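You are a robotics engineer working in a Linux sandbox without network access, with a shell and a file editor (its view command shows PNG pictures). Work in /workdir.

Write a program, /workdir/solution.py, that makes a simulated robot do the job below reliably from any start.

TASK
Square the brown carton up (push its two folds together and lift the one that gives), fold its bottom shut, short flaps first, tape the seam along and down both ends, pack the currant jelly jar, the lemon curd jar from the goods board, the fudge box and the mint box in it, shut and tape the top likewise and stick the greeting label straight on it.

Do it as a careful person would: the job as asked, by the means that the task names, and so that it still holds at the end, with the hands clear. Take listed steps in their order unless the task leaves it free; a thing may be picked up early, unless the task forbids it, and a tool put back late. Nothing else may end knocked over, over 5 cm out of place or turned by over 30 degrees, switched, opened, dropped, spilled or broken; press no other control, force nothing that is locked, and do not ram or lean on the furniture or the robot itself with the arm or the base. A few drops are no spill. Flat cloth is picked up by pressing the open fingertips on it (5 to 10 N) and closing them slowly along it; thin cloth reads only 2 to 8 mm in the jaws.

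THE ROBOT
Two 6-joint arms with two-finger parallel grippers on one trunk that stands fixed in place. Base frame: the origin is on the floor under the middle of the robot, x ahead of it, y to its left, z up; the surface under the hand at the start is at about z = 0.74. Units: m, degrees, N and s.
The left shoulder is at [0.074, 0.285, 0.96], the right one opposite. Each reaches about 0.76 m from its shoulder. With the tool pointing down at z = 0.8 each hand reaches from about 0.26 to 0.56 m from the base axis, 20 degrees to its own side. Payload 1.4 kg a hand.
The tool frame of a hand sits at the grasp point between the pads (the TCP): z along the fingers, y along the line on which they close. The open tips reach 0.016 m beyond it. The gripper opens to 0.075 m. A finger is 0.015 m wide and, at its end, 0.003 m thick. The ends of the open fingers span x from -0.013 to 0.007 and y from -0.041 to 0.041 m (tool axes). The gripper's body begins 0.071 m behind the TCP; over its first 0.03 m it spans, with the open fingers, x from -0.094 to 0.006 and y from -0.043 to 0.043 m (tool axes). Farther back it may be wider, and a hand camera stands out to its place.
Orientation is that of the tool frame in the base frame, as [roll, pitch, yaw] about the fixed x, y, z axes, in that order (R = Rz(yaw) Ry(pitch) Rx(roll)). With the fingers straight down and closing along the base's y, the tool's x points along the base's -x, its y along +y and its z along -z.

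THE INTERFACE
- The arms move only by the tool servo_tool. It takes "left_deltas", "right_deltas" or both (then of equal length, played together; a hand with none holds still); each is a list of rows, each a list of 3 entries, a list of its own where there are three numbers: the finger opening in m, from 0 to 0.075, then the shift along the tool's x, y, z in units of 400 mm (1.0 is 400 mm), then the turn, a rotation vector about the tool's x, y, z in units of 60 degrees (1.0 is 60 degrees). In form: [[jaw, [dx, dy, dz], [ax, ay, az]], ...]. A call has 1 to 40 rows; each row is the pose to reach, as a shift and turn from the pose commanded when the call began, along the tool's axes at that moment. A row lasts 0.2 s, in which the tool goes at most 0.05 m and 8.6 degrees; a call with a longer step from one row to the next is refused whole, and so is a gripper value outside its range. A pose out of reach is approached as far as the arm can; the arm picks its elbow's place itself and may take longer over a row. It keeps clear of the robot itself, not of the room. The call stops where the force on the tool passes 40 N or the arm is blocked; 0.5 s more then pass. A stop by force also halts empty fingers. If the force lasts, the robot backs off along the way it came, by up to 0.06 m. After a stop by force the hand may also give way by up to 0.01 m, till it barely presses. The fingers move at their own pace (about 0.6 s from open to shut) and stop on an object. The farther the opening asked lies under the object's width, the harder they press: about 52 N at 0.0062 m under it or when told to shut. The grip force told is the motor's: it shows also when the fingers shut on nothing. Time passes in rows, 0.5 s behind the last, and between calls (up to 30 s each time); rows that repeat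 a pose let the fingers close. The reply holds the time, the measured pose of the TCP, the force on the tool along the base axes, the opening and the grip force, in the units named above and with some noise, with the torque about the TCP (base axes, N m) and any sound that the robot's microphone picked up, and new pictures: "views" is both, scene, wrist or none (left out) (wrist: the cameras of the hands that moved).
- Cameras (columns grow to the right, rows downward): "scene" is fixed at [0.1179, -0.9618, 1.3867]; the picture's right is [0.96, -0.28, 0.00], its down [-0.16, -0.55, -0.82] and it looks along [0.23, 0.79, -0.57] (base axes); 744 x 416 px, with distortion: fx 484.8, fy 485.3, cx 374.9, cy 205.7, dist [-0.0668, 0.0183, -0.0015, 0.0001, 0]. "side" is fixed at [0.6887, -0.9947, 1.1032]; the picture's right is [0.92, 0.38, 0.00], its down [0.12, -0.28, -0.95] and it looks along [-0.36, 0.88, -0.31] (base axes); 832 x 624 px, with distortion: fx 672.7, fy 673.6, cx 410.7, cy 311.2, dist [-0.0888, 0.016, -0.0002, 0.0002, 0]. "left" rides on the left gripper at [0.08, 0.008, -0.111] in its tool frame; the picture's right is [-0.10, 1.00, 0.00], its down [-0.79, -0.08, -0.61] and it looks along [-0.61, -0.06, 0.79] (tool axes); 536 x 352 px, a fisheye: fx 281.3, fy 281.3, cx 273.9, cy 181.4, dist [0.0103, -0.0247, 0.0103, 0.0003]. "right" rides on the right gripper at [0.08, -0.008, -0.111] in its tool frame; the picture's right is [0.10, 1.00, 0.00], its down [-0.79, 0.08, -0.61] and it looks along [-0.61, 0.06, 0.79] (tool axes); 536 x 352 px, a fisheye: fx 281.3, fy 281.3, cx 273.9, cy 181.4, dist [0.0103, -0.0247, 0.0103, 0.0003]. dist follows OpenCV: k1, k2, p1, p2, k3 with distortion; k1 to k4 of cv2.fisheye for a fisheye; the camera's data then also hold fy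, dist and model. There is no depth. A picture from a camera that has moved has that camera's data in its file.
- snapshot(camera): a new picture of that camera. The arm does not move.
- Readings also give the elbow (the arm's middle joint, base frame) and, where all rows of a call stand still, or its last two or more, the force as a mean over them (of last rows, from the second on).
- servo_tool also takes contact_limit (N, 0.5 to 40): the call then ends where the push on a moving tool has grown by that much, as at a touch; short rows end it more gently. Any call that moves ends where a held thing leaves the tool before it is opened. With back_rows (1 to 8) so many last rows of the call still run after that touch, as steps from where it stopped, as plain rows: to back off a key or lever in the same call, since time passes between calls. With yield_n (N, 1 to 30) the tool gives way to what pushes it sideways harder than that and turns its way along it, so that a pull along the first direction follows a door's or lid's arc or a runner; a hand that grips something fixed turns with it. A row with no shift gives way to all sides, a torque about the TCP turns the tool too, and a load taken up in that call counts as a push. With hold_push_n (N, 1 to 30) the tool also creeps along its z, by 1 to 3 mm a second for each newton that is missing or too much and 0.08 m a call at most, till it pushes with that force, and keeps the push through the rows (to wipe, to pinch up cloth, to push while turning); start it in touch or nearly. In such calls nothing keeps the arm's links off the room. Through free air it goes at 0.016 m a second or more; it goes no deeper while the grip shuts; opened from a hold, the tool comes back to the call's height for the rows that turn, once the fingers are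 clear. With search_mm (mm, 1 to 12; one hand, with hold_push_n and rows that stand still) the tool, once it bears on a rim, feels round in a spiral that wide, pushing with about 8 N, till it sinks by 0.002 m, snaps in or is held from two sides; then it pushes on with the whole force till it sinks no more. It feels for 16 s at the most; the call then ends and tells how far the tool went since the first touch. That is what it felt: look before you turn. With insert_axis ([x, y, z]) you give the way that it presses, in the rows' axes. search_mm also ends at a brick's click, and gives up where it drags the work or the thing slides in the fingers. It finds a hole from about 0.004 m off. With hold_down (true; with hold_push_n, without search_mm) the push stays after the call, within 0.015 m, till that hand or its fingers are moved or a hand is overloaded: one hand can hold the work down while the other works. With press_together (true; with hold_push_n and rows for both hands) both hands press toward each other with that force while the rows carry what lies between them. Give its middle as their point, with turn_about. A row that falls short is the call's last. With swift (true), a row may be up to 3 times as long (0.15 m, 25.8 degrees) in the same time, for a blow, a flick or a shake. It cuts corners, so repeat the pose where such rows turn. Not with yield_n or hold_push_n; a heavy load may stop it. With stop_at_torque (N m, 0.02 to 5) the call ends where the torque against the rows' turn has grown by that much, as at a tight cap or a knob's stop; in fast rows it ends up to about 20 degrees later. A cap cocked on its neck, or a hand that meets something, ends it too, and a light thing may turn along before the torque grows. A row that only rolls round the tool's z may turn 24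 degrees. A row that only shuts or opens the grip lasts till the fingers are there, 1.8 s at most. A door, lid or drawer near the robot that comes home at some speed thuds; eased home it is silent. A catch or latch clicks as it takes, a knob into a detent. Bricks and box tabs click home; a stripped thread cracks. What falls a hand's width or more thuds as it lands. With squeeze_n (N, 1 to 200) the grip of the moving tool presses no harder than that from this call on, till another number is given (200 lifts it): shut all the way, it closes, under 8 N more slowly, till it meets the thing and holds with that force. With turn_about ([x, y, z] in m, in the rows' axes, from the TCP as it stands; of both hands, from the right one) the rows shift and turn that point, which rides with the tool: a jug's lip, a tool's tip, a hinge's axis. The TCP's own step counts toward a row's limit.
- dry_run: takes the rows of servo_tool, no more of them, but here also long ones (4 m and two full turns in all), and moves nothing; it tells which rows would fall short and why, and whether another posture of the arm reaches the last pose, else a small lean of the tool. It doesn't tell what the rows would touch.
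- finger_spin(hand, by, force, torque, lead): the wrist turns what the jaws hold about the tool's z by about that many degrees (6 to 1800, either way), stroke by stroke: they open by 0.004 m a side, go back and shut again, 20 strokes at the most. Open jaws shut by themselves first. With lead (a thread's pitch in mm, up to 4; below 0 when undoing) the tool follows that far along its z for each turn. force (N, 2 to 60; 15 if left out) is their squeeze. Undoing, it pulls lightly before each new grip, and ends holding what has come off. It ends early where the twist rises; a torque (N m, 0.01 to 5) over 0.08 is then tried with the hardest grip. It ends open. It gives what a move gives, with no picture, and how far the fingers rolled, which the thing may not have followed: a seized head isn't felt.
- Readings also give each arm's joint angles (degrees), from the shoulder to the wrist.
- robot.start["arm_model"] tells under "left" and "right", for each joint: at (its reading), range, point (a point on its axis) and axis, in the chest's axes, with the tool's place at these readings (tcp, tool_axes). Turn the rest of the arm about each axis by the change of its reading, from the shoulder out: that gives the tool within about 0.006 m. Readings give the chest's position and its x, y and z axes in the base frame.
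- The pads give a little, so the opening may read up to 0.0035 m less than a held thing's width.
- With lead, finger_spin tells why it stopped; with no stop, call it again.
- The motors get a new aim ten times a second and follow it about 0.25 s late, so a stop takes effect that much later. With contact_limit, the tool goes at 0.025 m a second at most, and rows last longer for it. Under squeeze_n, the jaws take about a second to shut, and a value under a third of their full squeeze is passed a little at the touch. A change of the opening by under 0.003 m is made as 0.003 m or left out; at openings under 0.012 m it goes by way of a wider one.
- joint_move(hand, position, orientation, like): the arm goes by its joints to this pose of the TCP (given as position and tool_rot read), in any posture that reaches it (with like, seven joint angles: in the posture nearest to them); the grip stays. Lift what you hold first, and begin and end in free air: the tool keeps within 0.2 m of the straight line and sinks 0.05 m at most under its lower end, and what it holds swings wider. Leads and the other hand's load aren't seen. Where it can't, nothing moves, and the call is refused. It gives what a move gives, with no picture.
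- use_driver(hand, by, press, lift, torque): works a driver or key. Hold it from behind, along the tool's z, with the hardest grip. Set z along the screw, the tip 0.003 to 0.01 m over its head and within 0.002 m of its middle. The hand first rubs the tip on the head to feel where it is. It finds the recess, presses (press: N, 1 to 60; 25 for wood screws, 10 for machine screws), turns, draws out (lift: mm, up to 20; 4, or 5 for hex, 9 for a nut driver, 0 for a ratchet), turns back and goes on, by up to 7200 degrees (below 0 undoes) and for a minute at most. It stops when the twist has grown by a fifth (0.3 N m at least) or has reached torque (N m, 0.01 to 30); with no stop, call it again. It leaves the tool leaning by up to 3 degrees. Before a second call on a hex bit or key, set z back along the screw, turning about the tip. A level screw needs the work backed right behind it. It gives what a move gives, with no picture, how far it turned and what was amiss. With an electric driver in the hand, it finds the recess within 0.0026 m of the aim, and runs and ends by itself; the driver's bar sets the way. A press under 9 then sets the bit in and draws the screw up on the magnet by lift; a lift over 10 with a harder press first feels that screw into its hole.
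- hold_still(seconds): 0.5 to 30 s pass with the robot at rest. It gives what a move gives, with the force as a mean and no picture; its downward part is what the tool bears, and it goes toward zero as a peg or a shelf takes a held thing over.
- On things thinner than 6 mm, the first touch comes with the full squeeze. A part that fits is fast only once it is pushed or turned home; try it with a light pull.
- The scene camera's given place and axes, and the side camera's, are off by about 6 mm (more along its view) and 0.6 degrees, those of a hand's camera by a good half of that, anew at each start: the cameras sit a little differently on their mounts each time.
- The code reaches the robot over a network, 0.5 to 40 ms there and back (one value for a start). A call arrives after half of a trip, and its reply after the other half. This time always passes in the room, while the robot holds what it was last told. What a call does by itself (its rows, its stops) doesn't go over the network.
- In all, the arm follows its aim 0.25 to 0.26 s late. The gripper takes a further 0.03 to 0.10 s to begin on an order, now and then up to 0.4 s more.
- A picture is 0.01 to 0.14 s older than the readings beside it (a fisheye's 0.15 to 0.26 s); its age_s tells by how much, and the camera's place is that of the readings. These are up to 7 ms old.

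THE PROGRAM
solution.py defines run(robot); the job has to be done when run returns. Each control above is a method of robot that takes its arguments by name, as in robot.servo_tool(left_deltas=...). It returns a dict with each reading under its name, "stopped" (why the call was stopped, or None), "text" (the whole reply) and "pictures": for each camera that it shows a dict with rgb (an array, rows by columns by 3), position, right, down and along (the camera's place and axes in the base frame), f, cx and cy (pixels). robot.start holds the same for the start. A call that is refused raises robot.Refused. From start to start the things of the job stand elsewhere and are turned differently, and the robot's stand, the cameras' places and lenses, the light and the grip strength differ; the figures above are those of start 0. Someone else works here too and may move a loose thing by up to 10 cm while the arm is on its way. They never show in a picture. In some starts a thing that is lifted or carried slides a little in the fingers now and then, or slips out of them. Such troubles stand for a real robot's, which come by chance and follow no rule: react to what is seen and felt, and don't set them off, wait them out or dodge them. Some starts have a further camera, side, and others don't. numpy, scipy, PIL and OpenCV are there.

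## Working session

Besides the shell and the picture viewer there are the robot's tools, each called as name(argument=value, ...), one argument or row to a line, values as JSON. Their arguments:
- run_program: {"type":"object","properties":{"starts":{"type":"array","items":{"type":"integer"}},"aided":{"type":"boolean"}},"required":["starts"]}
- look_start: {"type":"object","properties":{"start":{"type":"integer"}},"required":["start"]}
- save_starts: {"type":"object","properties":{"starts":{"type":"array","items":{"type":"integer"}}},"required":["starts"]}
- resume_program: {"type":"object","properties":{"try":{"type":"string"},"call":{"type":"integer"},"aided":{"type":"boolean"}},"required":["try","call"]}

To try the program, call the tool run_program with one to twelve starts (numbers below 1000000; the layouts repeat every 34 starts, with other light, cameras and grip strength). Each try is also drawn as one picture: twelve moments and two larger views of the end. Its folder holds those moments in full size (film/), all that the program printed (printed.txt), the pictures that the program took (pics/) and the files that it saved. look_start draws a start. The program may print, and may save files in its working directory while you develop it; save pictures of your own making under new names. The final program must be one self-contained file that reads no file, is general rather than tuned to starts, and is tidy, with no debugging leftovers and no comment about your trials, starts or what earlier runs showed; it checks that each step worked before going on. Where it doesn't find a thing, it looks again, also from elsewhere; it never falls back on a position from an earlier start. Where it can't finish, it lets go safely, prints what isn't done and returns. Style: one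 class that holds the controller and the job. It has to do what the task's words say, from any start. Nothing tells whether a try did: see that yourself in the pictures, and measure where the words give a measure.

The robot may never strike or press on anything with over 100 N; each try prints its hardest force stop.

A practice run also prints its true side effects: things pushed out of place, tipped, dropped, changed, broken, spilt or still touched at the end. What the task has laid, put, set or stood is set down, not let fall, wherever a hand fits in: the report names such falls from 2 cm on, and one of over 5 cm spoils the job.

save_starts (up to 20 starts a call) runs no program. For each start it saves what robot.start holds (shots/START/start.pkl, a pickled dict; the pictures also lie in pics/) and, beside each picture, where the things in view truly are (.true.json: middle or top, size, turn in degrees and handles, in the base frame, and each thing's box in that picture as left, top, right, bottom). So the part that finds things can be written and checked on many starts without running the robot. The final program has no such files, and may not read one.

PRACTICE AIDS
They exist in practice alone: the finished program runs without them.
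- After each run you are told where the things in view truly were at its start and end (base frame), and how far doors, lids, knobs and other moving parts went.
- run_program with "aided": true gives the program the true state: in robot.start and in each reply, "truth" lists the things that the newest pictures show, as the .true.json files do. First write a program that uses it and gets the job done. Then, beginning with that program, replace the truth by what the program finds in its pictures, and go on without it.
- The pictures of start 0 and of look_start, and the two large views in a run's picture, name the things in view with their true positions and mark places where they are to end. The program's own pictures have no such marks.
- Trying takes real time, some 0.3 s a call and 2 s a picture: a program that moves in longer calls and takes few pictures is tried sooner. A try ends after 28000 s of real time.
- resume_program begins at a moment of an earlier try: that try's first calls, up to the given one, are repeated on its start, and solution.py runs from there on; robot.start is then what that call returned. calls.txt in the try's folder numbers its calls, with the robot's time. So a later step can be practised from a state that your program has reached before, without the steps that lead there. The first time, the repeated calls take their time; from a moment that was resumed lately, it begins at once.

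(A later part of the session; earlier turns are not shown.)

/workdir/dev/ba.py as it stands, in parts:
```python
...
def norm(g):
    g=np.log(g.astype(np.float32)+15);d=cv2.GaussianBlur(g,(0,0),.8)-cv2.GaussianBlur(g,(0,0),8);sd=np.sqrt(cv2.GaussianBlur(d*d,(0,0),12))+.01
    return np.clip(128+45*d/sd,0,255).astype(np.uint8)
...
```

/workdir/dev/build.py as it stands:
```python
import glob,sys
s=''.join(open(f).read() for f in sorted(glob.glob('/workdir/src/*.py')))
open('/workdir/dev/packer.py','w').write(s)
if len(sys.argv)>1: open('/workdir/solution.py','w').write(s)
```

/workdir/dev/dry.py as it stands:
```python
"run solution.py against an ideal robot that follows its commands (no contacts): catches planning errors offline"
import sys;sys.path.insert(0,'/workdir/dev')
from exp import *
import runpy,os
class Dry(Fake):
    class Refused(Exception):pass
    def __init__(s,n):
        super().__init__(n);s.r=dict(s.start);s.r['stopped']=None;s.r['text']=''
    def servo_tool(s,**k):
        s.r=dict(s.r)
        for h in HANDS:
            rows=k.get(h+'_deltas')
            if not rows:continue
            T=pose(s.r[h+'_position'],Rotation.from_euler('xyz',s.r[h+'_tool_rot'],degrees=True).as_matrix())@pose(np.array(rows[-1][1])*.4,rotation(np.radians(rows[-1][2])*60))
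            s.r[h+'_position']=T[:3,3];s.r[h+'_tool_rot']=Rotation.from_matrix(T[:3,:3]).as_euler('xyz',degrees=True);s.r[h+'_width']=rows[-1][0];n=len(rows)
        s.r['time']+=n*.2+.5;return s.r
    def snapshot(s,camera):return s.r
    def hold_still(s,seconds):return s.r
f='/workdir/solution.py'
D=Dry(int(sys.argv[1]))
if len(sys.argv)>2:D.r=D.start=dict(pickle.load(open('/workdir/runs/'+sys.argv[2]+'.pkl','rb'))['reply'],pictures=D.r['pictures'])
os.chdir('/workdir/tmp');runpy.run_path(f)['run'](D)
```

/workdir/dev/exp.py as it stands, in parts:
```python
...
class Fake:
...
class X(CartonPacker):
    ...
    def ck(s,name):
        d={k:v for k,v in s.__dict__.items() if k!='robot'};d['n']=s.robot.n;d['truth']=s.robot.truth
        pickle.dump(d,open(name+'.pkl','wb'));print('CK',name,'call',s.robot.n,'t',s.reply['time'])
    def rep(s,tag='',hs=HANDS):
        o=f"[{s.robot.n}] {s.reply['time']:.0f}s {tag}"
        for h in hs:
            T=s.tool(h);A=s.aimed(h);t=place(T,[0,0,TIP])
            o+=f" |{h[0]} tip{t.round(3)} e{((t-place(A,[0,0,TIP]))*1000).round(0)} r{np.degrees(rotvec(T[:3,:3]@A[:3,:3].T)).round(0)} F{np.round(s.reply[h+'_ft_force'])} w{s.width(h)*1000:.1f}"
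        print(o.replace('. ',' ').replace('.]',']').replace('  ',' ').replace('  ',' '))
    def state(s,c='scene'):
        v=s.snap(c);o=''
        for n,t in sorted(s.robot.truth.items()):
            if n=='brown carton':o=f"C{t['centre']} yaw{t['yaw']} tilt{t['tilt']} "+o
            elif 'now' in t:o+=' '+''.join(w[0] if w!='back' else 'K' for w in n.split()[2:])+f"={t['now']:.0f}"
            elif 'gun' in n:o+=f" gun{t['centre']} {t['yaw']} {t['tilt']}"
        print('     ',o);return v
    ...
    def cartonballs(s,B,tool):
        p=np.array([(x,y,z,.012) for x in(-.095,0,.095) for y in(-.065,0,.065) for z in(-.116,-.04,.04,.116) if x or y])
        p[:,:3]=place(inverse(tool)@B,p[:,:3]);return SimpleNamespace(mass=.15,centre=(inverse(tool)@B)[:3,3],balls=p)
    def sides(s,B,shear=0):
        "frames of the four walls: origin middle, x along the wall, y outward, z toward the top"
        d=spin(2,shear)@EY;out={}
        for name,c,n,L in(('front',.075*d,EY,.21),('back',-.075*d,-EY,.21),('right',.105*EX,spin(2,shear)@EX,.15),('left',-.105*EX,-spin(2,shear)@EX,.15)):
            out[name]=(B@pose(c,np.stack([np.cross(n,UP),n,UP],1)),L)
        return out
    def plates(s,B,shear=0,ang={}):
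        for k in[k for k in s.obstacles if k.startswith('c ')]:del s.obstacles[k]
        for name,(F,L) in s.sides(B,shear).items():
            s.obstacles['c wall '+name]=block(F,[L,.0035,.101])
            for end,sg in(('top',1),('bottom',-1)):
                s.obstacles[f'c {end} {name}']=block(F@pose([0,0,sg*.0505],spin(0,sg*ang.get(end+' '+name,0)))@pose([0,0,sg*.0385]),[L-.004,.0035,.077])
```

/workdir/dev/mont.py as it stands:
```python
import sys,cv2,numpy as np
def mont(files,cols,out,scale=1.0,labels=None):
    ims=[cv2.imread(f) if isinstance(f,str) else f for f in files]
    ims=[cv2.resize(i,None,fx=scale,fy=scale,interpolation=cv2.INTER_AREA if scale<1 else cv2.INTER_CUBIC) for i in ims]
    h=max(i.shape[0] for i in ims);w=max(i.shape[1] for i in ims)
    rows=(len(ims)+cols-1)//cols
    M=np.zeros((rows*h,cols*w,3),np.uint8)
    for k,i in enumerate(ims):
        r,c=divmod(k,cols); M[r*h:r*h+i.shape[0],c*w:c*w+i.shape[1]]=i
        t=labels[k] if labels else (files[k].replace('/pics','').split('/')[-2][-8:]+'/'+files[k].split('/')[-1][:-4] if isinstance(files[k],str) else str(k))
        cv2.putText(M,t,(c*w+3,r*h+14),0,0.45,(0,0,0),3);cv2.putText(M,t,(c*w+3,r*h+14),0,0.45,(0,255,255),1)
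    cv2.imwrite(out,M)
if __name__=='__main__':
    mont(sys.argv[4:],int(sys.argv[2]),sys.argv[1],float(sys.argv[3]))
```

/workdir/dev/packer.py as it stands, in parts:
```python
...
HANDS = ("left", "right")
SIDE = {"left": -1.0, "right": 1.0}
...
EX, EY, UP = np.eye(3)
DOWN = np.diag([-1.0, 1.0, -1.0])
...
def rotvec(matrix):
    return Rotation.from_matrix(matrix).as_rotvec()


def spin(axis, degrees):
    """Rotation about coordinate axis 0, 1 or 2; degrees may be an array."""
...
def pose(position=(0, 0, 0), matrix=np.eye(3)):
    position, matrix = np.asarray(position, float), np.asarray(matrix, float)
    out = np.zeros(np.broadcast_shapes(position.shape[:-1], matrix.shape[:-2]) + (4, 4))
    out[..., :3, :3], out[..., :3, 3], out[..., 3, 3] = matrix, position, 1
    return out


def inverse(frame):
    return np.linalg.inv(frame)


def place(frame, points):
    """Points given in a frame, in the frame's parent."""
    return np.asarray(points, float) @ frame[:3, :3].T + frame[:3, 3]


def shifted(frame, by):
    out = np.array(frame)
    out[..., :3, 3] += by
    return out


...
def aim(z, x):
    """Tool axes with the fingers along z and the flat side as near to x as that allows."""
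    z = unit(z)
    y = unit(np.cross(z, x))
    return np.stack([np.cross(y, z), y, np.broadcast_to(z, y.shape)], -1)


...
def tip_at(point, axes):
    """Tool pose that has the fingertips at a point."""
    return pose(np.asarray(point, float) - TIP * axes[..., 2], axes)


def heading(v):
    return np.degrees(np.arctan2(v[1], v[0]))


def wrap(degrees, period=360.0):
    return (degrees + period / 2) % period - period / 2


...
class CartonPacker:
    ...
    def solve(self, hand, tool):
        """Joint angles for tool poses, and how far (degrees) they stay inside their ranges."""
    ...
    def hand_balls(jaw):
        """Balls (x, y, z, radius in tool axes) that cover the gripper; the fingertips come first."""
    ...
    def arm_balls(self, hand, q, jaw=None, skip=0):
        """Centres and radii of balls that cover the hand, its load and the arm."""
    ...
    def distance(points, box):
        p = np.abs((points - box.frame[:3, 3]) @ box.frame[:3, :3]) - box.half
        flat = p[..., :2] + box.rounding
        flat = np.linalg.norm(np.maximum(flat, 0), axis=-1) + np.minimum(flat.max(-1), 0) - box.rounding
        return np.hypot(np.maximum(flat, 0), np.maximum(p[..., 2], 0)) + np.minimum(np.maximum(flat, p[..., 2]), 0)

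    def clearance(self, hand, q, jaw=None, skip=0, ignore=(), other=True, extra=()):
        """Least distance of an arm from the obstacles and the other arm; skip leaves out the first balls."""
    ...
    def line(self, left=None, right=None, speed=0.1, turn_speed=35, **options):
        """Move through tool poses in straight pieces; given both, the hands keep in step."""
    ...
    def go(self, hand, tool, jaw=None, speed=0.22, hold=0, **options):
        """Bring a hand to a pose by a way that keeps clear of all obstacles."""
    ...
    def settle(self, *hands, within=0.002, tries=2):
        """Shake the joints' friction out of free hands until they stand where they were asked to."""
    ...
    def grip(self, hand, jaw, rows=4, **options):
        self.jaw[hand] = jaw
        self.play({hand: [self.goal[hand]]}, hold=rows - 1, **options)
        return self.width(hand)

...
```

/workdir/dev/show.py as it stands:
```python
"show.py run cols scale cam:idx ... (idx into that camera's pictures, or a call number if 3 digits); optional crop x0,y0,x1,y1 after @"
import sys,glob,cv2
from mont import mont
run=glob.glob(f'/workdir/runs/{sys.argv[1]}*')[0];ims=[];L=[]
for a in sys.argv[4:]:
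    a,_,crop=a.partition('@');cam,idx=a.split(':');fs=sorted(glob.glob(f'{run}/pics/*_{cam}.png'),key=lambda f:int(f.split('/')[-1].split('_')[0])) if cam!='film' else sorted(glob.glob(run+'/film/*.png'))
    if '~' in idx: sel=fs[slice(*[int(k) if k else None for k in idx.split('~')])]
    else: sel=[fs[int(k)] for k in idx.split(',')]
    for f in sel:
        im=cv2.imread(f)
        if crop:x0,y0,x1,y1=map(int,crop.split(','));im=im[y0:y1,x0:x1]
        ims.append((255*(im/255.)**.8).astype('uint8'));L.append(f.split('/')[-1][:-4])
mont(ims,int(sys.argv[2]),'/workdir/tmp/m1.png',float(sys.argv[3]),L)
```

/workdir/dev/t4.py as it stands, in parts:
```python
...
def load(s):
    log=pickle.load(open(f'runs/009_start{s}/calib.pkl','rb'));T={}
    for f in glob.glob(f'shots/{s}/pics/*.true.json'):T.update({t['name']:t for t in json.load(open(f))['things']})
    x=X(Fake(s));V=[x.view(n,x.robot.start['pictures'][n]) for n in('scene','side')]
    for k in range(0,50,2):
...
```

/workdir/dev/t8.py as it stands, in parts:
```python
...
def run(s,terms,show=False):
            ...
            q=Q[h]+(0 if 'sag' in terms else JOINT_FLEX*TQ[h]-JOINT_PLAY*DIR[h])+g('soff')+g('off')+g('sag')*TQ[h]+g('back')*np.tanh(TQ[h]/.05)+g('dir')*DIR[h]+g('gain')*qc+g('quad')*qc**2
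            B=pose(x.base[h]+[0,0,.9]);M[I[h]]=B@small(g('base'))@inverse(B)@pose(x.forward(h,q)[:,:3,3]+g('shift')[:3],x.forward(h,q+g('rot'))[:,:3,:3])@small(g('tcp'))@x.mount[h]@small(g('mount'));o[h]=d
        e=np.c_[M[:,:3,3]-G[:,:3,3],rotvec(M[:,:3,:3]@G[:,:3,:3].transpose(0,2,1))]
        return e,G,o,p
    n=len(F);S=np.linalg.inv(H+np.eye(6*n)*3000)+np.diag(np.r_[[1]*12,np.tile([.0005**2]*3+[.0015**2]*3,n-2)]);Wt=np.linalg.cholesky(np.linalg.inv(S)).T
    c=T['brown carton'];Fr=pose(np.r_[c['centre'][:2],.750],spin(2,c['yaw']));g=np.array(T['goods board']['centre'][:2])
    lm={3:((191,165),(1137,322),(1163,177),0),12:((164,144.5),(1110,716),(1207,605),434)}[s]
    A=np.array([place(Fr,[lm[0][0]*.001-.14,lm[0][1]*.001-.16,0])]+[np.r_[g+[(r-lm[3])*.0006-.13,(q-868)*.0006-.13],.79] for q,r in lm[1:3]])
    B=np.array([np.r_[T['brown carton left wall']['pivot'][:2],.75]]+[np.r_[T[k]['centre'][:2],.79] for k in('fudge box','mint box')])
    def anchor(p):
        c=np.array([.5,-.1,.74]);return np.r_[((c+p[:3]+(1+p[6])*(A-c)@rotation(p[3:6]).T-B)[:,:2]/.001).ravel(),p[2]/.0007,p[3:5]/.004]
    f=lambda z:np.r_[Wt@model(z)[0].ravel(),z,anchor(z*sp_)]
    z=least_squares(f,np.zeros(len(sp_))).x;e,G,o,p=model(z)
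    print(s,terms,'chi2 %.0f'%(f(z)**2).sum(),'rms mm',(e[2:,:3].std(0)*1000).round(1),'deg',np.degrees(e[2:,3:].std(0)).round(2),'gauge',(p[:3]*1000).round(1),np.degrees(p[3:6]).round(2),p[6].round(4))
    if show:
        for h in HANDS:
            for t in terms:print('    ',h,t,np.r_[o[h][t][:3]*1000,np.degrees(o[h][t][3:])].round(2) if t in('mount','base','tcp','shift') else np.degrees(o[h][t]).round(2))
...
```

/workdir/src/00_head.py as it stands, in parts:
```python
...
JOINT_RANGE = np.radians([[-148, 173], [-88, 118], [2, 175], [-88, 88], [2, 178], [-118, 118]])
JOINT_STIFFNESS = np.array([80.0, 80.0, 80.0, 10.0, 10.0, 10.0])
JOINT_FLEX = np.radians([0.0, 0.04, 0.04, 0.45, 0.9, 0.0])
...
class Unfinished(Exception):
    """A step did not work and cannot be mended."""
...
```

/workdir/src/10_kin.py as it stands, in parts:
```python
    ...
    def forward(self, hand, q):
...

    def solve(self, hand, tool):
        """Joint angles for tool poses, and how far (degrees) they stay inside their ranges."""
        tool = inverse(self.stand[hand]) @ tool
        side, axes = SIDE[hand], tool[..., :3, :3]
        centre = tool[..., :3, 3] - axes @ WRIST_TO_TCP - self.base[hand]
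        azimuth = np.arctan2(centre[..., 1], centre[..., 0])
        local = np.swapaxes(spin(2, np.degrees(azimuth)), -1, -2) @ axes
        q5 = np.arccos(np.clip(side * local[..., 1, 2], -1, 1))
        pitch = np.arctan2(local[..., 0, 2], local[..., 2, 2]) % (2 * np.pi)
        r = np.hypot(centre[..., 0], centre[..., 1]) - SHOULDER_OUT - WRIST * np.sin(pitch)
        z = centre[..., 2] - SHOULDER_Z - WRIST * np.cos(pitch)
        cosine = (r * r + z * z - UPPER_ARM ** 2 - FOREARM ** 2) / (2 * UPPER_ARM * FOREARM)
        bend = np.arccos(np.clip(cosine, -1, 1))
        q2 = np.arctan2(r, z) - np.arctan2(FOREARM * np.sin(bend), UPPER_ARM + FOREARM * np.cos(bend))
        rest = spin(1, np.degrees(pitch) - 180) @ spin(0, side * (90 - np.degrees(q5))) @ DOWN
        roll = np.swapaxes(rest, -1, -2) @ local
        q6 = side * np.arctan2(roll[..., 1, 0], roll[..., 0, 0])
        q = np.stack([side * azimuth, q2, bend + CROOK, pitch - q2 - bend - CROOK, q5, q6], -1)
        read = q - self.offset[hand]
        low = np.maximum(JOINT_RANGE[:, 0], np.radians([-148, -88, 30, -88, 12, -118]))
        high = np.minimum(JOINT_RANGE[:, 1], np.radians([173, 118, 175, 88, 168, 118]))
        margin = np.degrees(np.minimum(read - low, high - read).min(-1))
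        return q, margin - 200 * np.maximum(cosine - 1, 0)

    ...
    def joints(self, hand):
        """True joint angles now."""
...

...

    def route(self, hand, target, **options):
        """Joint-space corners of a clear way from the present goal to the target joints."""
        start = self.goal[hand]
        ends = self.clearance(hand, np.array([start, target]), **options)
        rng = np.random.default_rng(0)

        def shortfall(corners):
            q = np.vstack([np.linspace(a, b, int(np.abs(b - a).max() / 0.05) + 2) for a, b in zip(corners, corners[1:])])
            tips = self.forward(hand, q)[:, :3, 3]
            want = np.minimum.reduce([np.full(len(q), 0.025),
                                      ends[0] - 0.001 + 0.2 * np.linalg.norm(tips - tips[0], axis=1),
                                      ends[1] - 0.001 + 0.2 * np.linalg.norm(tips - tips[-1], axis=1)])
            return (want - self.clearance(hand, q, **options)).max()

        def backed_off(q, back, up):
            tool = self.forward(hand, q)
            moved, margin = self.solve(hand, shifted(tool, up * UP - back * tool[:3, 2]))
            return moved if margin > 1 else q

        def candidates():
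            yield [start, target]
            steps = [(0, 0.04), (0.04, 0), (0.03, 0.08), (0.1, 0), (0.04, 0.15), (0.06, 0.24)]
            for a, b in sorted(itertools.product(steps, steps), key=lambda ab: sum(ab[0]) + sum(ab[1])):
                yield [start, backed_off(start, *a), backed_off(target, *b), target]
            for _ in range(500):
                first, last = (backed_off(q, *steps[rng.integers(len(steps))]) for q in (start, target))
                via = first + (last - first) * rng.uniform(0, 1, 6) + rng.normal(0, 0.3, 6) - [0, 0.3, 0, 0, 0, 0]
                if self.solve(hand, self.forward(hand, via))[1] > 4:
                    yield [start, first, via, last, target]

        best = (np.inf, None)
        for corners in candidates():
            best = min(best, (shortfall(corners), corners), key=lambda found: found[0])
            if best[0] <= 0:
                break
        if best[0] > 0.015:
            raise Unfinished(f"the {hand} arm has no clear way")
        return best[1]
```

```bash
cd /workdir; cat >> dev/exp.py <<'E'
    def box(s):
        "carton frame and shear from the truth"
        t=s.robot.truth;P=lambda n:np.array(t['brown carton'+n]['centre'])
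        c=t['brown carton'];ax={}
        walls={k:P(n) for k,n in(('front',''),('back',' back wall'),('left',' left wall'),('right',' right wall')) if 'brown carton'+n in t}
        a=[t[k]['now'] if 'back' not in k else 180-t[k]['now'] for k in t if k.endswith('wall')];sh=90-a[0] if a else s.shear
        A,Bp=[],[];S=s.sides(np.eye(4),sh)
        for k,(F,L) in S.items():
            if k in walls:A.append(F[:3,3]);Bp.append(walls[k])
            for e,sg in(('top',1),('bottom',-1)):
                f=t.get(f'brown carton {k} {e} flap')
                if f:A.append(place(F,[0,0,sg*.0505]));Bp.append(f['pivot']);A.append(place(F@pose([0,0,sg*.0505],spin(0,sg*f['now'])),[0,0,sg*.0385]));Bp.append(f['centre'])
        A,Bp=np.array(A),np.array(Bp);R=Rotation.align_vectors(Bp-Bp.mean(0),A-A.mean(0))[0].as_matrix()
        s.B=pose(Bp.mean(0)-R@A.mean(0),R);s.shear=sh
        s.ang={**getattr(s,'ang',{}),**{f'{k.split()[3]} {k.split()[2]}':v['now'] for k,v in t.items() if k.endswith('flap')}}
        s.plates(s.B,sh,s.ang);print('box',s.B[:3,3].round(3),'x',s.B[:3,0].round(2),'z',s.B[:3,2].round(2),'shear',round(sh,1),'res',np.abs(place(s.B,A)-Bp).max().round(4));return s.B
    def regrip(s,ends,end='bottom',hands=HANDS):
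        "carry the carton by a flap to the best of the given poses [(pose,cost)]"
        B=s.B;S=s.sides(B,s.shear);sg=1 if end=='top' else -1;res=[]
        for hand in hands:
          for flap,(F,L) in S.items():
            g=[(x,th,fl) for x in np.linspace(-L/2+.02,L/2-.02,7) for th in range(-70,71,10) for fl in(1,-1)]
            G=inverse(B)@F@np.array([pose([x,0,sg*.113],aim(-sg*np.cos(np.radians(th))*UP+np.sin(np.radians(th))*EX,fl*EX)) for x,th,fl in g])
            T0=B@G;q,m=s.solve(hand,np.stack([shifted(T0,-.04*T0[:,:3,2]),T0],1));c=s.clearance(hand,q,other=False,jaw=.03,ignore=[f'c {end} '+flap]).min(1);m=m.min(1)
            for E,cost in ends:
                m2=s.solve(hand,np.stack([E@G,shifted(E@G,.02*UP)],1))[1].min(1);v=np.minimum.reduce([m,m2,c*1e3,m*0+15]);i=np.argmax(v-.02*np.abs(np.array(g)[:,0])*1e3)
                res.append((v[i]-cost,hand,flap,g[i],G[i],E))
        v,hand,flap,g,G,E=max(res,key=lambda r:r[0]);print('regrip',round(v),hand,flap,np.round(g,3),heading(E[:3,0]))
        T=B@G;z=T[:3,2]
        s.go(hand,shifted(T,-.04*z),.03);s.settle(hand);s.line(**{hand:T},speed=.05);s.settle(hand);s.grip(hand,0);s.rep('gripped',[hand]);s.state('side')
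        for k in[k for k in s.obstacles if k.startswith('c ')]:del s.obstacles[k]
        s.load[hand]=s.cartonballs(B,T)
        s.line(**{hand:shifted(T,.04*UP)},speed=.05);s.rep('up',[hand]);s.state('side')
        F=E@G;s.go(hand,shifted(F,.02*UP),speed=.15);s.rep('over',[hand]);s.state('side');s.box()
        for k in[k for k in s.obstacles if k.startswith('c ')]:del s.obstacles[k]
        s.line(**{hand:F},speed=.03);s.load[hand]=None;s.grip(hand,.03);s.line(**{hand:shifted(F,-.045*F[:3,2])});s.state('side');s.box()
E
cat > solution.py <<'E'
import sys;sys.path.insert(0,'/workdir/dev')
from exp import *
def run(robot):
    b=X(robot,'028_start3/p1');del b.obstacles['c'];b.box()
    P3=lambda y,x=.44:pose([x,-.17,.74+.128],spin(2,y)@spin(0,180))
    b.regrip([(P3(y),abs(wrap(y,180))*.05) for y in range(0,360,15)],hands=['right']);b.ck('p3a')
    b.regrip([(P3(y),0) for y in(0,180)],hands=['right']);b.ck('p3')
E
python3 dev/dry.py 3 028_start3/p1 | grep -v "^  *C\[" | cut -c1-250
```

```text
box [ 0.478 -0.174  0.817] x [ 0.05 -1.    0.  ] z [1.   0.05 0.  ] shear 13.3 res 0.0044
regrip 5 right left [ 0. 20.  1.] 29.999999999999996Traceback (most recent call last):
  File "/workdir/dev/dry.py", line 22, in <module>
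    os.chdir('/workdir/tmp');runpy.run_path(f)['run'](D)
                             ~~~~~~~~~~~~~~~~~~~~~~~~^^^
  File "/workdir/solution.py", line 6, in run
    b.regrip([(P3(y),abs(wrap(y,180))*.05) for y in range(0,360,15)],hands=['right']);b.ck('p3a')
    ~~~~~~~~^^^^^^^^^^^^^^^^^^^^^^^^^^^^^^^^^^^^^^^^^^^^^^^^^^^^^^^^^^^^^^^^^^^^^^^^^
  File "/workdir/dev/exp.py", line 128, in regrip
    s.go(hand,shifted(T,-.04*z),.03);s.settle(hand);s.line(**{hand:T},speed=.05);s.settle(hand);s.grip(hand,0);s.rep('gripped',[hand]);s.state('side')
    ~~~~^^^^^^^^^^^^^^^^^^^^^^^^^^^^
  File "/workdir/dev/packer.py", line 451, in go
    corners = self.route(hand, target, jaw=widest, **options)
  File "/workdir/dev/packer.py", line 339, in route
    raise Unfinished(f"the {hand} arm has no clear way")
packer.Unfinished: the right arm has no clear way
```

```bash
cd /workdir; python3 - <<'E'
s=open('src/10_kin.py').read()
i=s.index('    def route(self')
s=s[:i]+'''    def route(self, hand, target, **options):
        """Joint-space corners of a clear way from the present goal to the target joints."""
        ends = np.array([self.goal[hand], target])
        gaps, tips = self.clearance(hand, ends, **options), self.forward(hand, ends)[:, :3, 3]
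        low = np.minimum(WORKING_RANGE[:, 0] + self.offset[hand] + 0.05, ends.min(0))
        high = np.maximum(WORKING_RANGE[:, 1] + self.offset[hand] - 0.05, ends.max(0))
        rng = np.random.default_rng(0)

        def advance(a, b, room):
            """How far the straight way from a to b is clear; close to either end less room will do."""
            q = np.linspace(a, b, int(np.abs(b - a).max() / 0.04) + 2)
            away = np.linalg.norm(self.forward(hand, q)[:, None, :3, 3] - tips, axis=-1)
            want = np.minimum(room, (gaps - 0.002 + 0.15 * away).min(1))
            blocked = np.flatnonzero(self.clearance(hand, q, **options) < want)
            return b if not len(blocked) else q[max(blocked[0] - 2, 0)]

        def backed_off(q, back, up):
            tool = self.forward(hand, q)
            moved, margin = self.solve(hand, shifted(tool, up * UP - back * tool[:3, 2]))
            return moved if margin > 1 else q

        def searched(room):
            steps = [(0, 0.04), (0.04, 0), (0.03, 0.08), (0.1, 0), (0.04, 0.15), (0.06, 0.24)]
            trees = [[[q]] + [[q, advance(q, backed_off(q, *step), room)] for step in steps] for q in ends]
            for first, last in sorted(itertools.product(*trees), key=lambda ways: len(ways[0]) + len(ways[1])):
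                if advance(first[-1], last[-1], room) is last[-1]:
                    return first + last[::-1]
            for turn in range(400):
                wish = np.clip(ends[0] + (ends[1] - ends[0]) * rng.uniform(0, 1, 6) + rng.normal(0, 0.5, 6), low, high)
                for tree in trees[::1 if turn % 2 else -1]:
                    way = min(tree, key=lambda way: np.linalg.norm((way[-1] - wish) * [3, 3, 2, 1, 1, 0.6]))
                    wish, aimed = advance(way[-1], wish, room), wish
                    tree.append(way + [wish])
                if wish is aimed:
                    return trees[0][-1] + trees[1][-1][-2::-1]
            return None

        for room in (0.025, 0.012):
            corners = searched(room)
            if corners:
                way = [corners.pop(0)]
                while corners:
                    last = max(i for i, q in enumerate(corners) if i == 0 or advance(way[-1], q, room) is q)
                    way, corners = way + [corners[last]], corners[last + 1:]
                return way
        raise Unfinished(f"the {hand} arm has no clear way")
'''
s=s.replace('''        low = np.maximum(JOINT_RANGE[:, 0], np.radians([-148, -88, 30, -88, 12, -118]))
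        high = np.minimum(JOINT_RANGE[:, 1], np.radians([173, 118, 175, 88, 168, 118]))
        margin = np.degrees(np.minimum(read - low, high - read).min(-1))
''','''        margin = np.degrees(np.minimum(read - WORKING_RANGE[:, 0], WORKING_RANGE[:, 1] - read).min(-1))
''')
open('src/10_kin.py','w').write(s)
s=open('src/00_head.py').read()
s=s.replace('JOINT_STIFFNESS =','WORKING_RANGE = np.radians([[-110, 120], [-88, 118], [30, 175], [-88, 88], [12, 168], [-118, 118]])\nJOINT_STIFFNESS =',1)
open('src/00_head.py','w').write(s)
E
time python3 dev/dry.py 3 028_start3/p1 | grep -v "^  *C\[" | cut -c1-250
```

```text
box [ 0.478 -0.174  0.817] x [ 0.05 -1.    0.  ] z [1.   0.05 0.  ] shear 13.3 res 0.0044
regrip 5 right left [ 0. 20.  1.] 29.999999999999996
[54] 89s gripped |r tip[ 0.374 -0.073 0.811] e[ 0 -1 -1] r[-0 0 -0] F[-2 2 -0] w0.0
[56] 90s up |r tip[ 0.381 -0.071 0.862] e[ 7 2 11] r[ 1 -2 -1] F[-2 2 -0] w0.0
[58] 96s over |r tip[ 0.355 -0.227 0.989] e[5 1 2] r[-0 -1 -0] F[-2 2 -0] w0.0
box [ 0.478 -0.174  0.817] x [ 0.05 -1.    0.  ] z [1.   0.05 0.  ] shear 13.3 res 0.0044
box [ 0.478 -0.174  0.817] x [ 0.05 -1.    0.  ] z [1.   0.05 0.  ] shear 13.3 res 0.0044
CK p3a call 63 t 99.3
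regrip 2 right left [ 0. 20.  1.] 180.0
[69] 114s gripped |r tip[ 0.374 -0.073 0.811] e[ 0 -1 -1] r[-0 0 -0] F[-2 2 -0] w0.0
[71] 115s up |r tip[ 0.381 -0.071 0.862] e[ 7 2 11] r[ 1 -2 -1] F[-2 2 -0] w0.0
[73] 122s over |r tip[ 0.542 -0.162 0.984] e[-4 3 -3] r[ 1 2 -1] F[-2 2 -0] w0.0
box [ 0.478 -0.174  0.817] x [ 0.05 -1.    0.  ] z [1.   0.05 0.  ] shear 13.3 res 0.0044
box [ 0.478 -0.174  0.817] x [ 0.05 -1.    0.  ] z [1.   0.05 0.  ] shear 13.3 res 0.0044
CK p3 call 78 t 125.2
real	0m21.368s
user	0m21.071s
sys	0m0.479s
```

resume_program(
  try="028_start3",
  call=47,
  aided=true,
)

```text
start 3: the program crashed; ended at 92 s after 2 calls; force stops 0; side effects: none; picture: runs/029_start3/film.png
truly, at the start (base frame, m): brown carton middle [0.469, -0.156, 0.742], turned -86.0 degrees; currant jelly jar middle [0.5, 0.061, 0.784], turned 170.0 degrees; brown carton inside top [0.425, -0.159, 0.818], turned -86.0 degrees; lemon curd jar middle [0.411, 0.077, 0.784], turned 170.0 degrees; fudge box middle [0.516, 0.155, 0.769], turned 170.0 degrees; mint box middle [0.427, 0.17, 0.769], turned 170.0 degrees; greeting label middle [0.71, 0.081, 0.815], turned -79.0 degrees; brown carton left bottom flap middle [0.382, -0.132, 0.748], turned to 0.0 degrees (shut 90.0, open 0.0); brown carton front bottom flap middle [0.38, -0.162, 0.742], turned to 0.0 degrees (shut 90.0, open 0.0); brown carton left wall middle [0.467, -0.126, 0.748], turned to 2.0 degrees (shut 90.0, open 0.0); brown carton back bottom flap middle [0.391, -0.312, 0.751], turned to 0.0 degrees (shut 90.0, open 0.0); brown carton right bottom flap middle [0.397, -0.341, 0.744], turned to -0.0 degrees (shut 90.0, open 0.0); brown carton left top flap middle [0.552, -0.12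, 0.748], turned to 0.0 degrees (shut 90.0, open 0.0); goods board middle [0.463, 0.115, 0.744], turned 170.0 degrees; brown carton back wall middle [0.479, -0.305, 0.751], turned to 178.0 degrees (shut 90.0, open 0.0); brown carton front top flap middle [0.558, -0.15, 0.742], turned to 0.0 degrees (shut 90.0, open 0.0)
truly, at the end (base frame, m): brown carton middle [0.476, -0.157, 0.742], turned -87.0 degrees; currant jelly jar middle [0.5, 0.061, 0.784], turned 170.0 degrees; brown carton inside top [0.431, -0.159, 0.819], turned -87.0 degrees; lemon curd jar middle [0.411, 0.077, 0.784], turned 170.0 degrees; fudge box middle [0.516, 0.155, 0.769], turned 170.0 degrees; mint box middle [0.427, 0.17, 0.769], turned 170.0 degrees; greeting label middle [0.71, 0.081, 0.815], turned -79.0 degrees; brown carton left bottom flap middle [0.386, -0.072, 0.817], turned to 0.2 degrees (shut 90.0, open 0.0); brown carton left wall middle [0.471, -0.067, 0.817], turned to 76.7 degrees (shut 90.0, open 0.0); brown carton front bottom flap middle [0.387, -0.162, 0.742], turned to -0.1 degrees (shut 90.0, open 0.0); brown carton back bottom flap middle [0.389, -0.196, 0.892], turned to -0.9 degrees (shut 90.0, open 0.0); goods board middle [0.463, 0.115, 0.744], turned 170.0 degrees; brown carton left top flap middle [0.556, -0.062, 0.817], turned to 0.0 degrees (shut 90.0, open 0.0); brown carton back wall middle [0.478, -0.191, 0.891], turned to 103.3 degrees (shut 90.0, open 0.0); brown carton right bottom flap middle [0.398, -0.284, 0.816], turned to 1.5 degrees (shut 90.0, open 0.0); brown carton front top flap middle [0.565, -0.152, 0.742], turned to 0.5 degrees (shut 90.0, open 0.0)
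truly, parts that move: brown carton left bottom flap turns from 90 (shut) to 0 (open) degrees: 0 at the start, 0 to 0.2 on the way, 0.2 at the end; brown carton front bottom flap turns from 90 (shut) to 0 (open) degrees: 0 at the start, -1.4 to 0 on the way, -0.1 at the end; brown carton left wall turns from 90 (shut) to 0 (open) degrees: 2 at the start, 2 to 135 on the way, 76.7 at the end; brown carton back bottom flap turns from 90 (shut) to 0 (open) degrees: 0 at the start, -0.9 to 0 on the way, -0.9 at the end; brown carton right bottom flap turns from 90 (shut) to 0 (open) degrees: -0 at the start, -0 to 4.3 on the way, 1.5 at the end; brown carton left top flap turns from 90 (shut) to 0 (open) degrees: 0 at the start, 0 to 0 on the way, 0 at the end; brown carton back wall turns from 90 (shut) to 0 (open) degrees: 178 at the start, 45 to 178 on the way, 103.3 at the end; brown carton front top flap turns from 90 (shut) to 0 (open) degrees: 0 at the start, 0 to 0.5 on the way, 0.5 at the end
box [ 0.478 -0.174  0.817] x [ 0.05 -1.    0.  ] z [1.   0.05 0.  ] shear 13.3 res 0.0044
regrip 5 right left [ 0. 20.  1.] 29.999999999999996
   [49] None ["right hand out of reach, approached as far as the arm can: row 24 (row 24: the arm would meet the robot's body; short by 0.03 m and 4.0 degrees)"]
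Traceback (most recent call last):
  File "solution.py", line 6, in run
    b.regrip([(P3(y),abs(wrap(y,180))*.05) for y in range(0,360,15)],hands=['right']);b.ck('p3a')
    ~~~~~~~~^^^^^^^^^^^^^^^^^^^^^^^^^^^^^^^^^^^^^^^^^^^^^^^^^^^^^^^^^^^^^^^^^^^^^^^^^
  File "/workdir/dev/exp.py", line 128, in regrip
    s.go(hand,shifted(T,-.04*z),.03);s.settle(hand);s.line(**{hand:T},speed=.05);s.settle(hand);s.grip(hand,0);s.rep('gripped',[hand]);s.state('side')
    ~~~~^^^^^^^^^^^^^^^^^^^^^^^^^^^^
  File "/workdir/dev/packer.py", line 461, in go
    raise Unfinished(f"the {hand} arm was stopped on its way")
packer.Unfinished: the right arm was stopped on its way
```

```bash
cd /workdir/dev; python3 show.py 029 4 .5 side:-8,-7,-6,-5,-4,-3,-2,-1
```

```text
Traceback (most recent call last):
  File "/workdir/dev/show.py", line 8, in <module>
    else: sel=[fs[int(k)] for k in idx.split(',')]
               ~~^^^^^^^^
IndexError: list index out of range
```

View /workdir/tmp/m1.png

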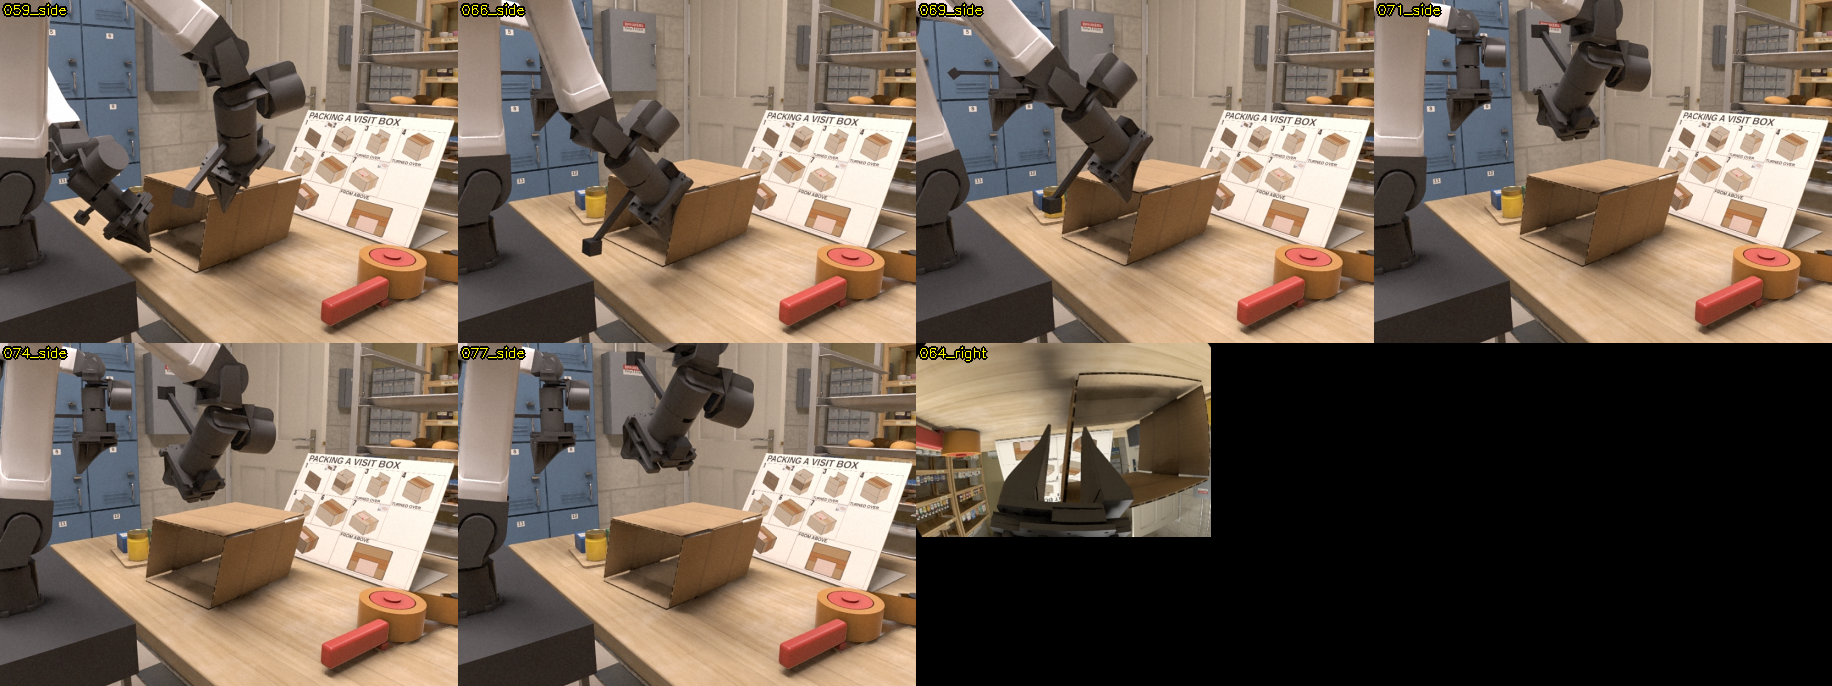

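```bash
cd /workdir; cat > solution.py <<'E'
import sys;sys.path.insert(0,'/workdir/dev')
from exp import *
def run(robot):
    b=X(robot);rng=np.random.default_rng(0);out=[]
    b.go('left',tip_at([.3,.4,.97],DOWN));b.go('right',tip_at([.4,-.4,.97],DOWN))
    del b.obstacles['table']
    for k in range(260):
        h='right' if k%3 else 'left'
        while 1:
            q=rng.uniform(WORKING_RANGE[:,0]+.05,WORKING_RANGE[:,1]-.05);T=b.forward(h,q)
            if T[2,2]>.3 or T[2,3]<.72 or T[0,3]<.17 or T[2,3]>1.1 or T[1,3]*SIDE[h]>.25 or T[1,3]*SIDE[h]<-.6:continue
            if -.02<b.clearance(h,q,other=False)<.01:break
        Q=np.linspace(b.goal[h],q,41)[1:];L=inverse(b.sent[h])@b.forward(h,Q)
        r=robot.dry_run(**{h+'_deltas':[[.075,(t[:3,3]/.4).tolist(),(np.degrees(rotvec(t[:3,:3]))/60).tolist()] for t in L]})
        out.append((h,Q,r['text']))
        if k<4:print(r['text'][:700],[x for x in r])
    pickle.dump(out,open('dry.pkl','wb'))
E
```

```text
(no output)
```

run_program(
  starts=[3],
)

```text
start 3: the program ran to its end; ended at 18 s after 262 calls; force stops 0; side effects: none; picture: runs/030_start3/film.png
truly, at the start (base frame, m): brown carton middle [0.469, -0.156, 0.742], turned -86.0 degrees; currant jelly jar middle [0.5, 0.061, 0.784], turned 170.0 degrees; brown carton inside top [0.425, -0.159, 0.818], turned -86.0 degrees; lemon curd jar middle [0.411, 0.077, 0.784], turned 170.0 degrees; fudge box middle [0.516, 0.155, 0.769], turned 170.0 degrees; mint box middle [0.427, 0.17, 0.769], turned 170.0 degrees; greeting label middle [0.71, 0.081, 0.815], turned -79.0 degrees; brown carton left bottom flap middle [0.382, -0.132, 0.748], turned to 0.0 degrees (shut 90.0, open 0.0); brown carton front bottom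 flap middle [0.38, -0.162, 0.742], turned to 0.0 degrees (shut 90.0, open 0.0); brown carton left wall middle [0.467, -0.126, 0.748], turned to 2.0 degrees (shut 90.0, open 0.0); brown carton back bottom flap middle [0.391, -0.312, 0.751], turned to 0.0 degrees (shut 90.0, open 0.0); brown carton right bottom flap middle [0.397, -0.341, 0.744], turned to -0.0 degrees (shut 90.0, open 0.0); brown carton left top flap middle [0.552, -0.12, 0.748], turned to 0.0 degrees (shut 90.0, open 0.0); goods board middle [0.463, 0.115, 0.744], turned 170.0 degrees; brown carton back wall middle [0.479, -0.305, 0.751], turned to 178.0 degrees (shut 90.0, open 0.0); brown carton front top flap middle [0.558, -0.15, 0.742], turned to 0.0 degrees (shut 90.0, open 0.0)
truly, at the end (base frame, m): brown carton middle [0.469, -0.156, 0.742], turned -86.0 degrees; currant jelly jar middle [0.5, 0.061, 0.784], turned 170.0 degrees; brown carton inside top [0.425, -0.159, 0.818], turned -86.0 degrees; lemon curd jar middle [0.411, 0.077, 0.784], turned 170.0 degrees; fudge box middle [0.516, 0.155, 0.769], turned 170.0 degrees; mint box middle [0.427, 0.17, 0.769], turned 170.0 degrees; greeting label middle [0.71, 0.081, 0.815], turned -79.0 degrees; brown carton right bottom flap middle [0.397, -0.341, 0.744], turned to -0.0 degrees (shut 90.0, open 0.0); brown carton back bottom flap middle [0.391, -0.312, 0.751], turned to 0.0 degrees (shut 90.0, open 0.0); brown carton right wall middle [0.482, -0.336, 0.744], turned to 2.0 degrees (shut 90.0, open 0.0); brown carton back wall middle [0.479, -0.305, 0.751], turned to 178.0 degrees (shut 90.0, open 0.0); red tape gun middle [0.548, -0.52, 0.769], turned -5.0 degrees; brown carton right top flap middle [0.566, -0.33, 0.744], turned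 to -0.0 degrees (shut 90.0, open 0.0); brown carton back top flap middle [0.568, -0.299, 0.751], turned to 0.0 degrees (shut 90.0, open 0.0); brown carton front bottom flap middle [0.38, -0.162, 0.742], turned to 0.0 degrees (shut 90.0, open 0.0); brown carton left bottom flap middle [0.382, -0.132, 0.748], turned to 0.0 degrees (shut 90.0, open 0.0)
truly, parts that move: brown carton left bottom flap turns from 90 (shut) to 0 (open) degrees: 0 at the start, 0 to 0 on the way, 0 at the end; brown carton front bottom flap turns from 90 (shut) to 0 (open) degrees: 0 at the start, 0 to 0 on the way, 0 at the end; brown carton left wall turns from 90 (shut) to 0 (open) degrees: 2 at the start, 2 to 2 on the way, 2 at the end; brown carton back bottom flap turns from 90 (shut) to 0 (open) degrees: 0 at the start, 0 to 0 on the way, 0 at the end; brown carton right bottom flap turns from 90 (shut) to 0 (open) degrees: -0 at the start, -0 to -0 on the way, -0 at the end; brown carton left top flap turns from 90 (shut) to 0 (open) degrees: 0 at the start, 0 to 0 on the way, 0 at the end; brown carton back wall turns from 90 (shut) to 0 (open) degrees: 178 at the start, 178 to 178 on the way, 178 at the end; brown carton front top flap turns from 90 (shut) to 0 (open) degrees: 0 at the start, 0 to 0 on the way, 0 at the end
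every row is in reach ['stopped', 'text', 'every row is in reach', 'pictures']
right hand would fall short: row 38, 39, 40 (row 38: the arm would meet the robot's body; short by 0.003 m and 2.0 degrees; no clear posture reaches the last pose from here; it does with the tool turned by [-7.0, 24.0, -16.0] degrees about the base axes) ['stopped', 'text', 'right hand would fall short', 'pictures']
right hand would fall short: row 35, 36, 37, 38, 39, 40 (row 35: the arm would meet the robot's body; short by 0.004 m and 1.0 degrees; no clear posture reaches the last pose from here; it does with the tool turned by [-29.0, -8.0, -2.0] degrees about the base axes) ['stopped', 'text', 'right hand would fall short', 'pictures']
every row is in reach ['stopped', 'text', 'every row is in reach', 'pictures']
```

```bash
cd /workdir; cat > dev/t11.py <<'E'
import sys,re;sys.path.insert(0,'/workdir/dev')
from exp import *
b=X(Fake(3));D=pickle.load(open('runs/030_start3/dry.pkl','rb'))
from collections import Counter
why=Counter();rows=[];free=[]
for h,Q,t in D:
    m=re.search(r'\(row (\d+): ([^;]*); short by ([\d.]+) m',t)
    why[m.group(2) if m else t[:30]]+=1
    k=int(m.group(1))-1 if m else 39
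    c,r=b.arm_balls(h,Q[k],.075);ds={n:b.distance(c,b.obstacles[n])-r for n in('plate','mast')}
    n=min(ds,key=lambda n:ds[n].min());i=np.argmin(ds[n])
    (rows if m and 'body' in m.group(2) else free if not m else []).append((ds[n][i],n,i-len(c),c[i].round(3),r[i],np.degrees(Q[k]).round(),h))
print(why)
for n in('plate','mast'):
  for i in sorted(set(r[2] for r in rows+free)):
    a=sorted(round(r[0]*1e3) for r in rows if r[1]==n and r[2]==i);f=sorted(round(r[0]*1e3) for r in free if r[1]==n and r[2]==i)
    if a or f:print(n,i,np.round(b.hand_balls(.075)[i+9],3) if i<-9 else '','hit',a,'free',f[:5])
for r in sorted(rows,key=lambda r:-r[0])[:10]:print(r)
E
python3 dev/t11.py
```

```text
Counter({'every row is in reach': 137, "the arm would meet the robot's body": 115, 'joint 6 at its end (1 is at the shoulder)': 4, 'the arm would meet the other arm': 2, 'joint 4 at its end (1 is at the shoulder)': 2})
plate -60 [ 0.    -0.039  0.012  0.003] hit [-2, 43, 49, 78] free [5, 6, 8, 9, 9]
plate -59 [0.    0.039 0.012 0.003] hit [-1, 2, 3, 5, 26, 44, 44, 52] free [2, 7, 8]
plate -58 [-0.004 -0.039  0.004  0.004] hit [14] free []
plate -57 [-0.004  0.039  0.004  0.004] hit [-12, 7] free []
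plate -56 [ 0.002 -0.04  -0.008  0.004] hit [8] free [0]
plate -55 [ 0.002  0.04  -0.008  0.004] hit [8, 44] free [0]
plate -51 [ 0.     0.04  -0.022  0.006] hit [-11, -5] free [8]
plate -48 [-0.031 -0.04  -0.022  0.006] hit [] free [-4]
plate -47 [-0.031  0.04  -0.022  0.006] hit [] free [6]
plate -46 [-0.003 -0.046 -0.04   0.009] hit [-7] free [0]
plate -44 [-0.025 -0.046 -0.04   0.009] hit [] free [-2]
plate -42 [-0.047 -0.046 -0.04   0.009] hit [-10] free []
plate -41 [-0.047  0.046 -0.04   0.009] hit [8] free []
plate -40 [-0.004 -0.056 -0.058  0.01 ] hit [-11, 5, 6, 6, 8, 12, 13] free [-16, -8, 2]
plate -39 [-0.004  0.056 -0.058  0.01 ] hit [-8, -7, -7, -5, -4, -3, 0, 1, 3, 5] free [1, 5, 6, 6]
plate -38 [-0.024 -0.056 -0.058  0.01 ] hit [-3, 10] free []
plate -37 [-0.024  0.056 -0.058  0.01 ] hit [-10] free []
plate -36 [-0.044 -0.056 -0.058  0.01 ] hit [] free [-7, 9]
plate -35 [-0.044  0.056 -0.058  0.01 ] hit [] free [1, 6]
plate -34 [-0.064 -0.056 -0.058  0.01 ] hit [-1, 19] free [1, 8]
plate -33 [-0.064  0.056 -0.058  0.01 ] hit [-10, 1] free [-1]
plate -32 [-0.084 -0.056 -0.058  0.01 ] hit [-17, -13, -1, -1, 7, 8, 10, 10, 13] free [-18, -2, 1, 2, 3]
plate -31 [-0.084  0.056 -0.058  0.01 ] hit [-12, -7, -7, 2, 5, 18] free [-10, -8, -8, -5, -4]
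plate -30 [-0.006 -0.032 -0.07   0.012] hit [] free [3]
plate -28 [-0.006  0.032 -0.07   0.012] hit [] free [-5, 2]
plate -25 [-0.031  0.032 -0.07   0.012] hit [] free [-3]
plate -21 [-0.082 -0.032 -0.07   0.012] hit [] free [-6]
plate -20 [-0.082  0.    -0.07   0.012] hit [77] free [3]
plate -19 [-0.082  0.032 -0.07   0.012] hit [-5] free [-3, 4]
plate -18 [-0.085  0.    -0.097  0.015] hit [-1] free [4]
plate -17 [-0.044  0.    -0.1    0.031] hit [] free [-5]
plate -16 [-0.044  0.    -0.13   0.031] hit [-1, 0, 25] free []
plate -15 [-0.044  0.    -0.16   0.031] hit [-15, -13, 8] free [-15, -12, -7, 4, 4]
plate -13 [ 0.02   0.    -0.122  0.009] hit [6] free [-6]
plate -12 [ 0.04   0.    -0.122  0.009] hit [-30, -5, -1] free []
plate -11 [ 0.06   0.    -0.122  0.009] hit [7] free [-4]
plate -10 [ 0.087  0.    -0.12   0.02 ] hit [-23, -22, -19, -17, -17, -16, -14, -11, -10, -10, -8, -7, -6, -6, -6, -6, -5, -4, -4, -1, 0, 2, 3, 4, 4, 6, 16, 20, 25] free [-19, -19, -17, -17, -14]
plate -8  hit [] free [3]
plate -7  hit [-17, -10, -6, -2, 0] free [-5, -1, 1, 8, 8]
plate -6  hit [-4, -2, -2] free [-16, -9, 2, 2, 3]
plate -5  hit [] free [-1]
plate -3  hit [] free [-15]
plate -1  hit [] free [7, 8]
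mast -10 [ 0.087  0.    -0.12   0.02 ] hit [] free [5]
mast -9  hit [] free [-2]
mast -8  hit [] free [-20, -13, -11, 2, 4]
mast -7  hit [] free [-15, -6, -1, 6, 8]
mast -4  hit [22, 55] free [-16, -7, 0, 5]
mast -1  hit [] free [3, 5]
(np.float64(0.07844302043453061), 'plate', np.int64(-60), array([ 0.21 , -0.433,  0.941]), np.float64(0.003), array([-13., -37., 142.,  48., 111.,   5.]), 'right')
(np.float64(0.07697404201185232), 'plate', np.int64(-20), array([ 0.177, -0.287,  0.964]), np.float64(0.012), array([ 22., -16., 141.,  80., 130., -81.]), 'right')
(np.float64(0.055495977261145704), 'mast', np.int64(-4), array([-0.003, -0.14 ,  1.142]), np.float64(0.05), array([-68., -47., 141.,  78.,  59.,  24.]), 'right')
(np.float64(0.05231572251880997), 'plate', np.int64(-59), array([ 0.193, -0.289,  0.922]), np.float64(0.003), array([ 48.,  -5., 133.,  79., 136.,  20.]), 'right')
(np.float64(0.04904991089007929), 'plate', np.int64(-60), array([0.117, 0.281, 0.929]), np.float64(0.003), array([ 53., -10., 135.,  80., 102., -40.]), 'left')
(np.float64(0.04445817293258131), 'plate', np.int64(-55), array([ 0.201, -0.153,  0.902]), np.float64(0.004), array([ 51., -28., 145.,  40., 112.,  13.]), 'right')
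(np.float64(0.043743185795881934), 'plate', np.int64(-59), array([ 0.187, -0.343,  0.915]), np.float64(0.003), array([ 34.,  -8., 139.,  72., 139.,   7.]), 'right')
(np.float64(0.043632477702149924), 'plate', np.int64(-59), array([0.183, 0.311, 0.918]), np.float64(0.003), array([-36., -20., 136.,  71.,  57.,  -3.]), 'left')
(np.float64(0.042824835257706), 'plate', np.int64(-60), array([ 0.193, -0.462,  0.909]), np.float64(0.003), array([-62., -37., 146.,  39.,  66.,   5.]), 'right')
(np.float64(0.025694598506876526), 'plate', np.int64(-59), array([0.151, 0.338, 0.906]), np.float64(0.003), array([-52., -11., 135.,  78.,  58., -24.]), 'left')
```

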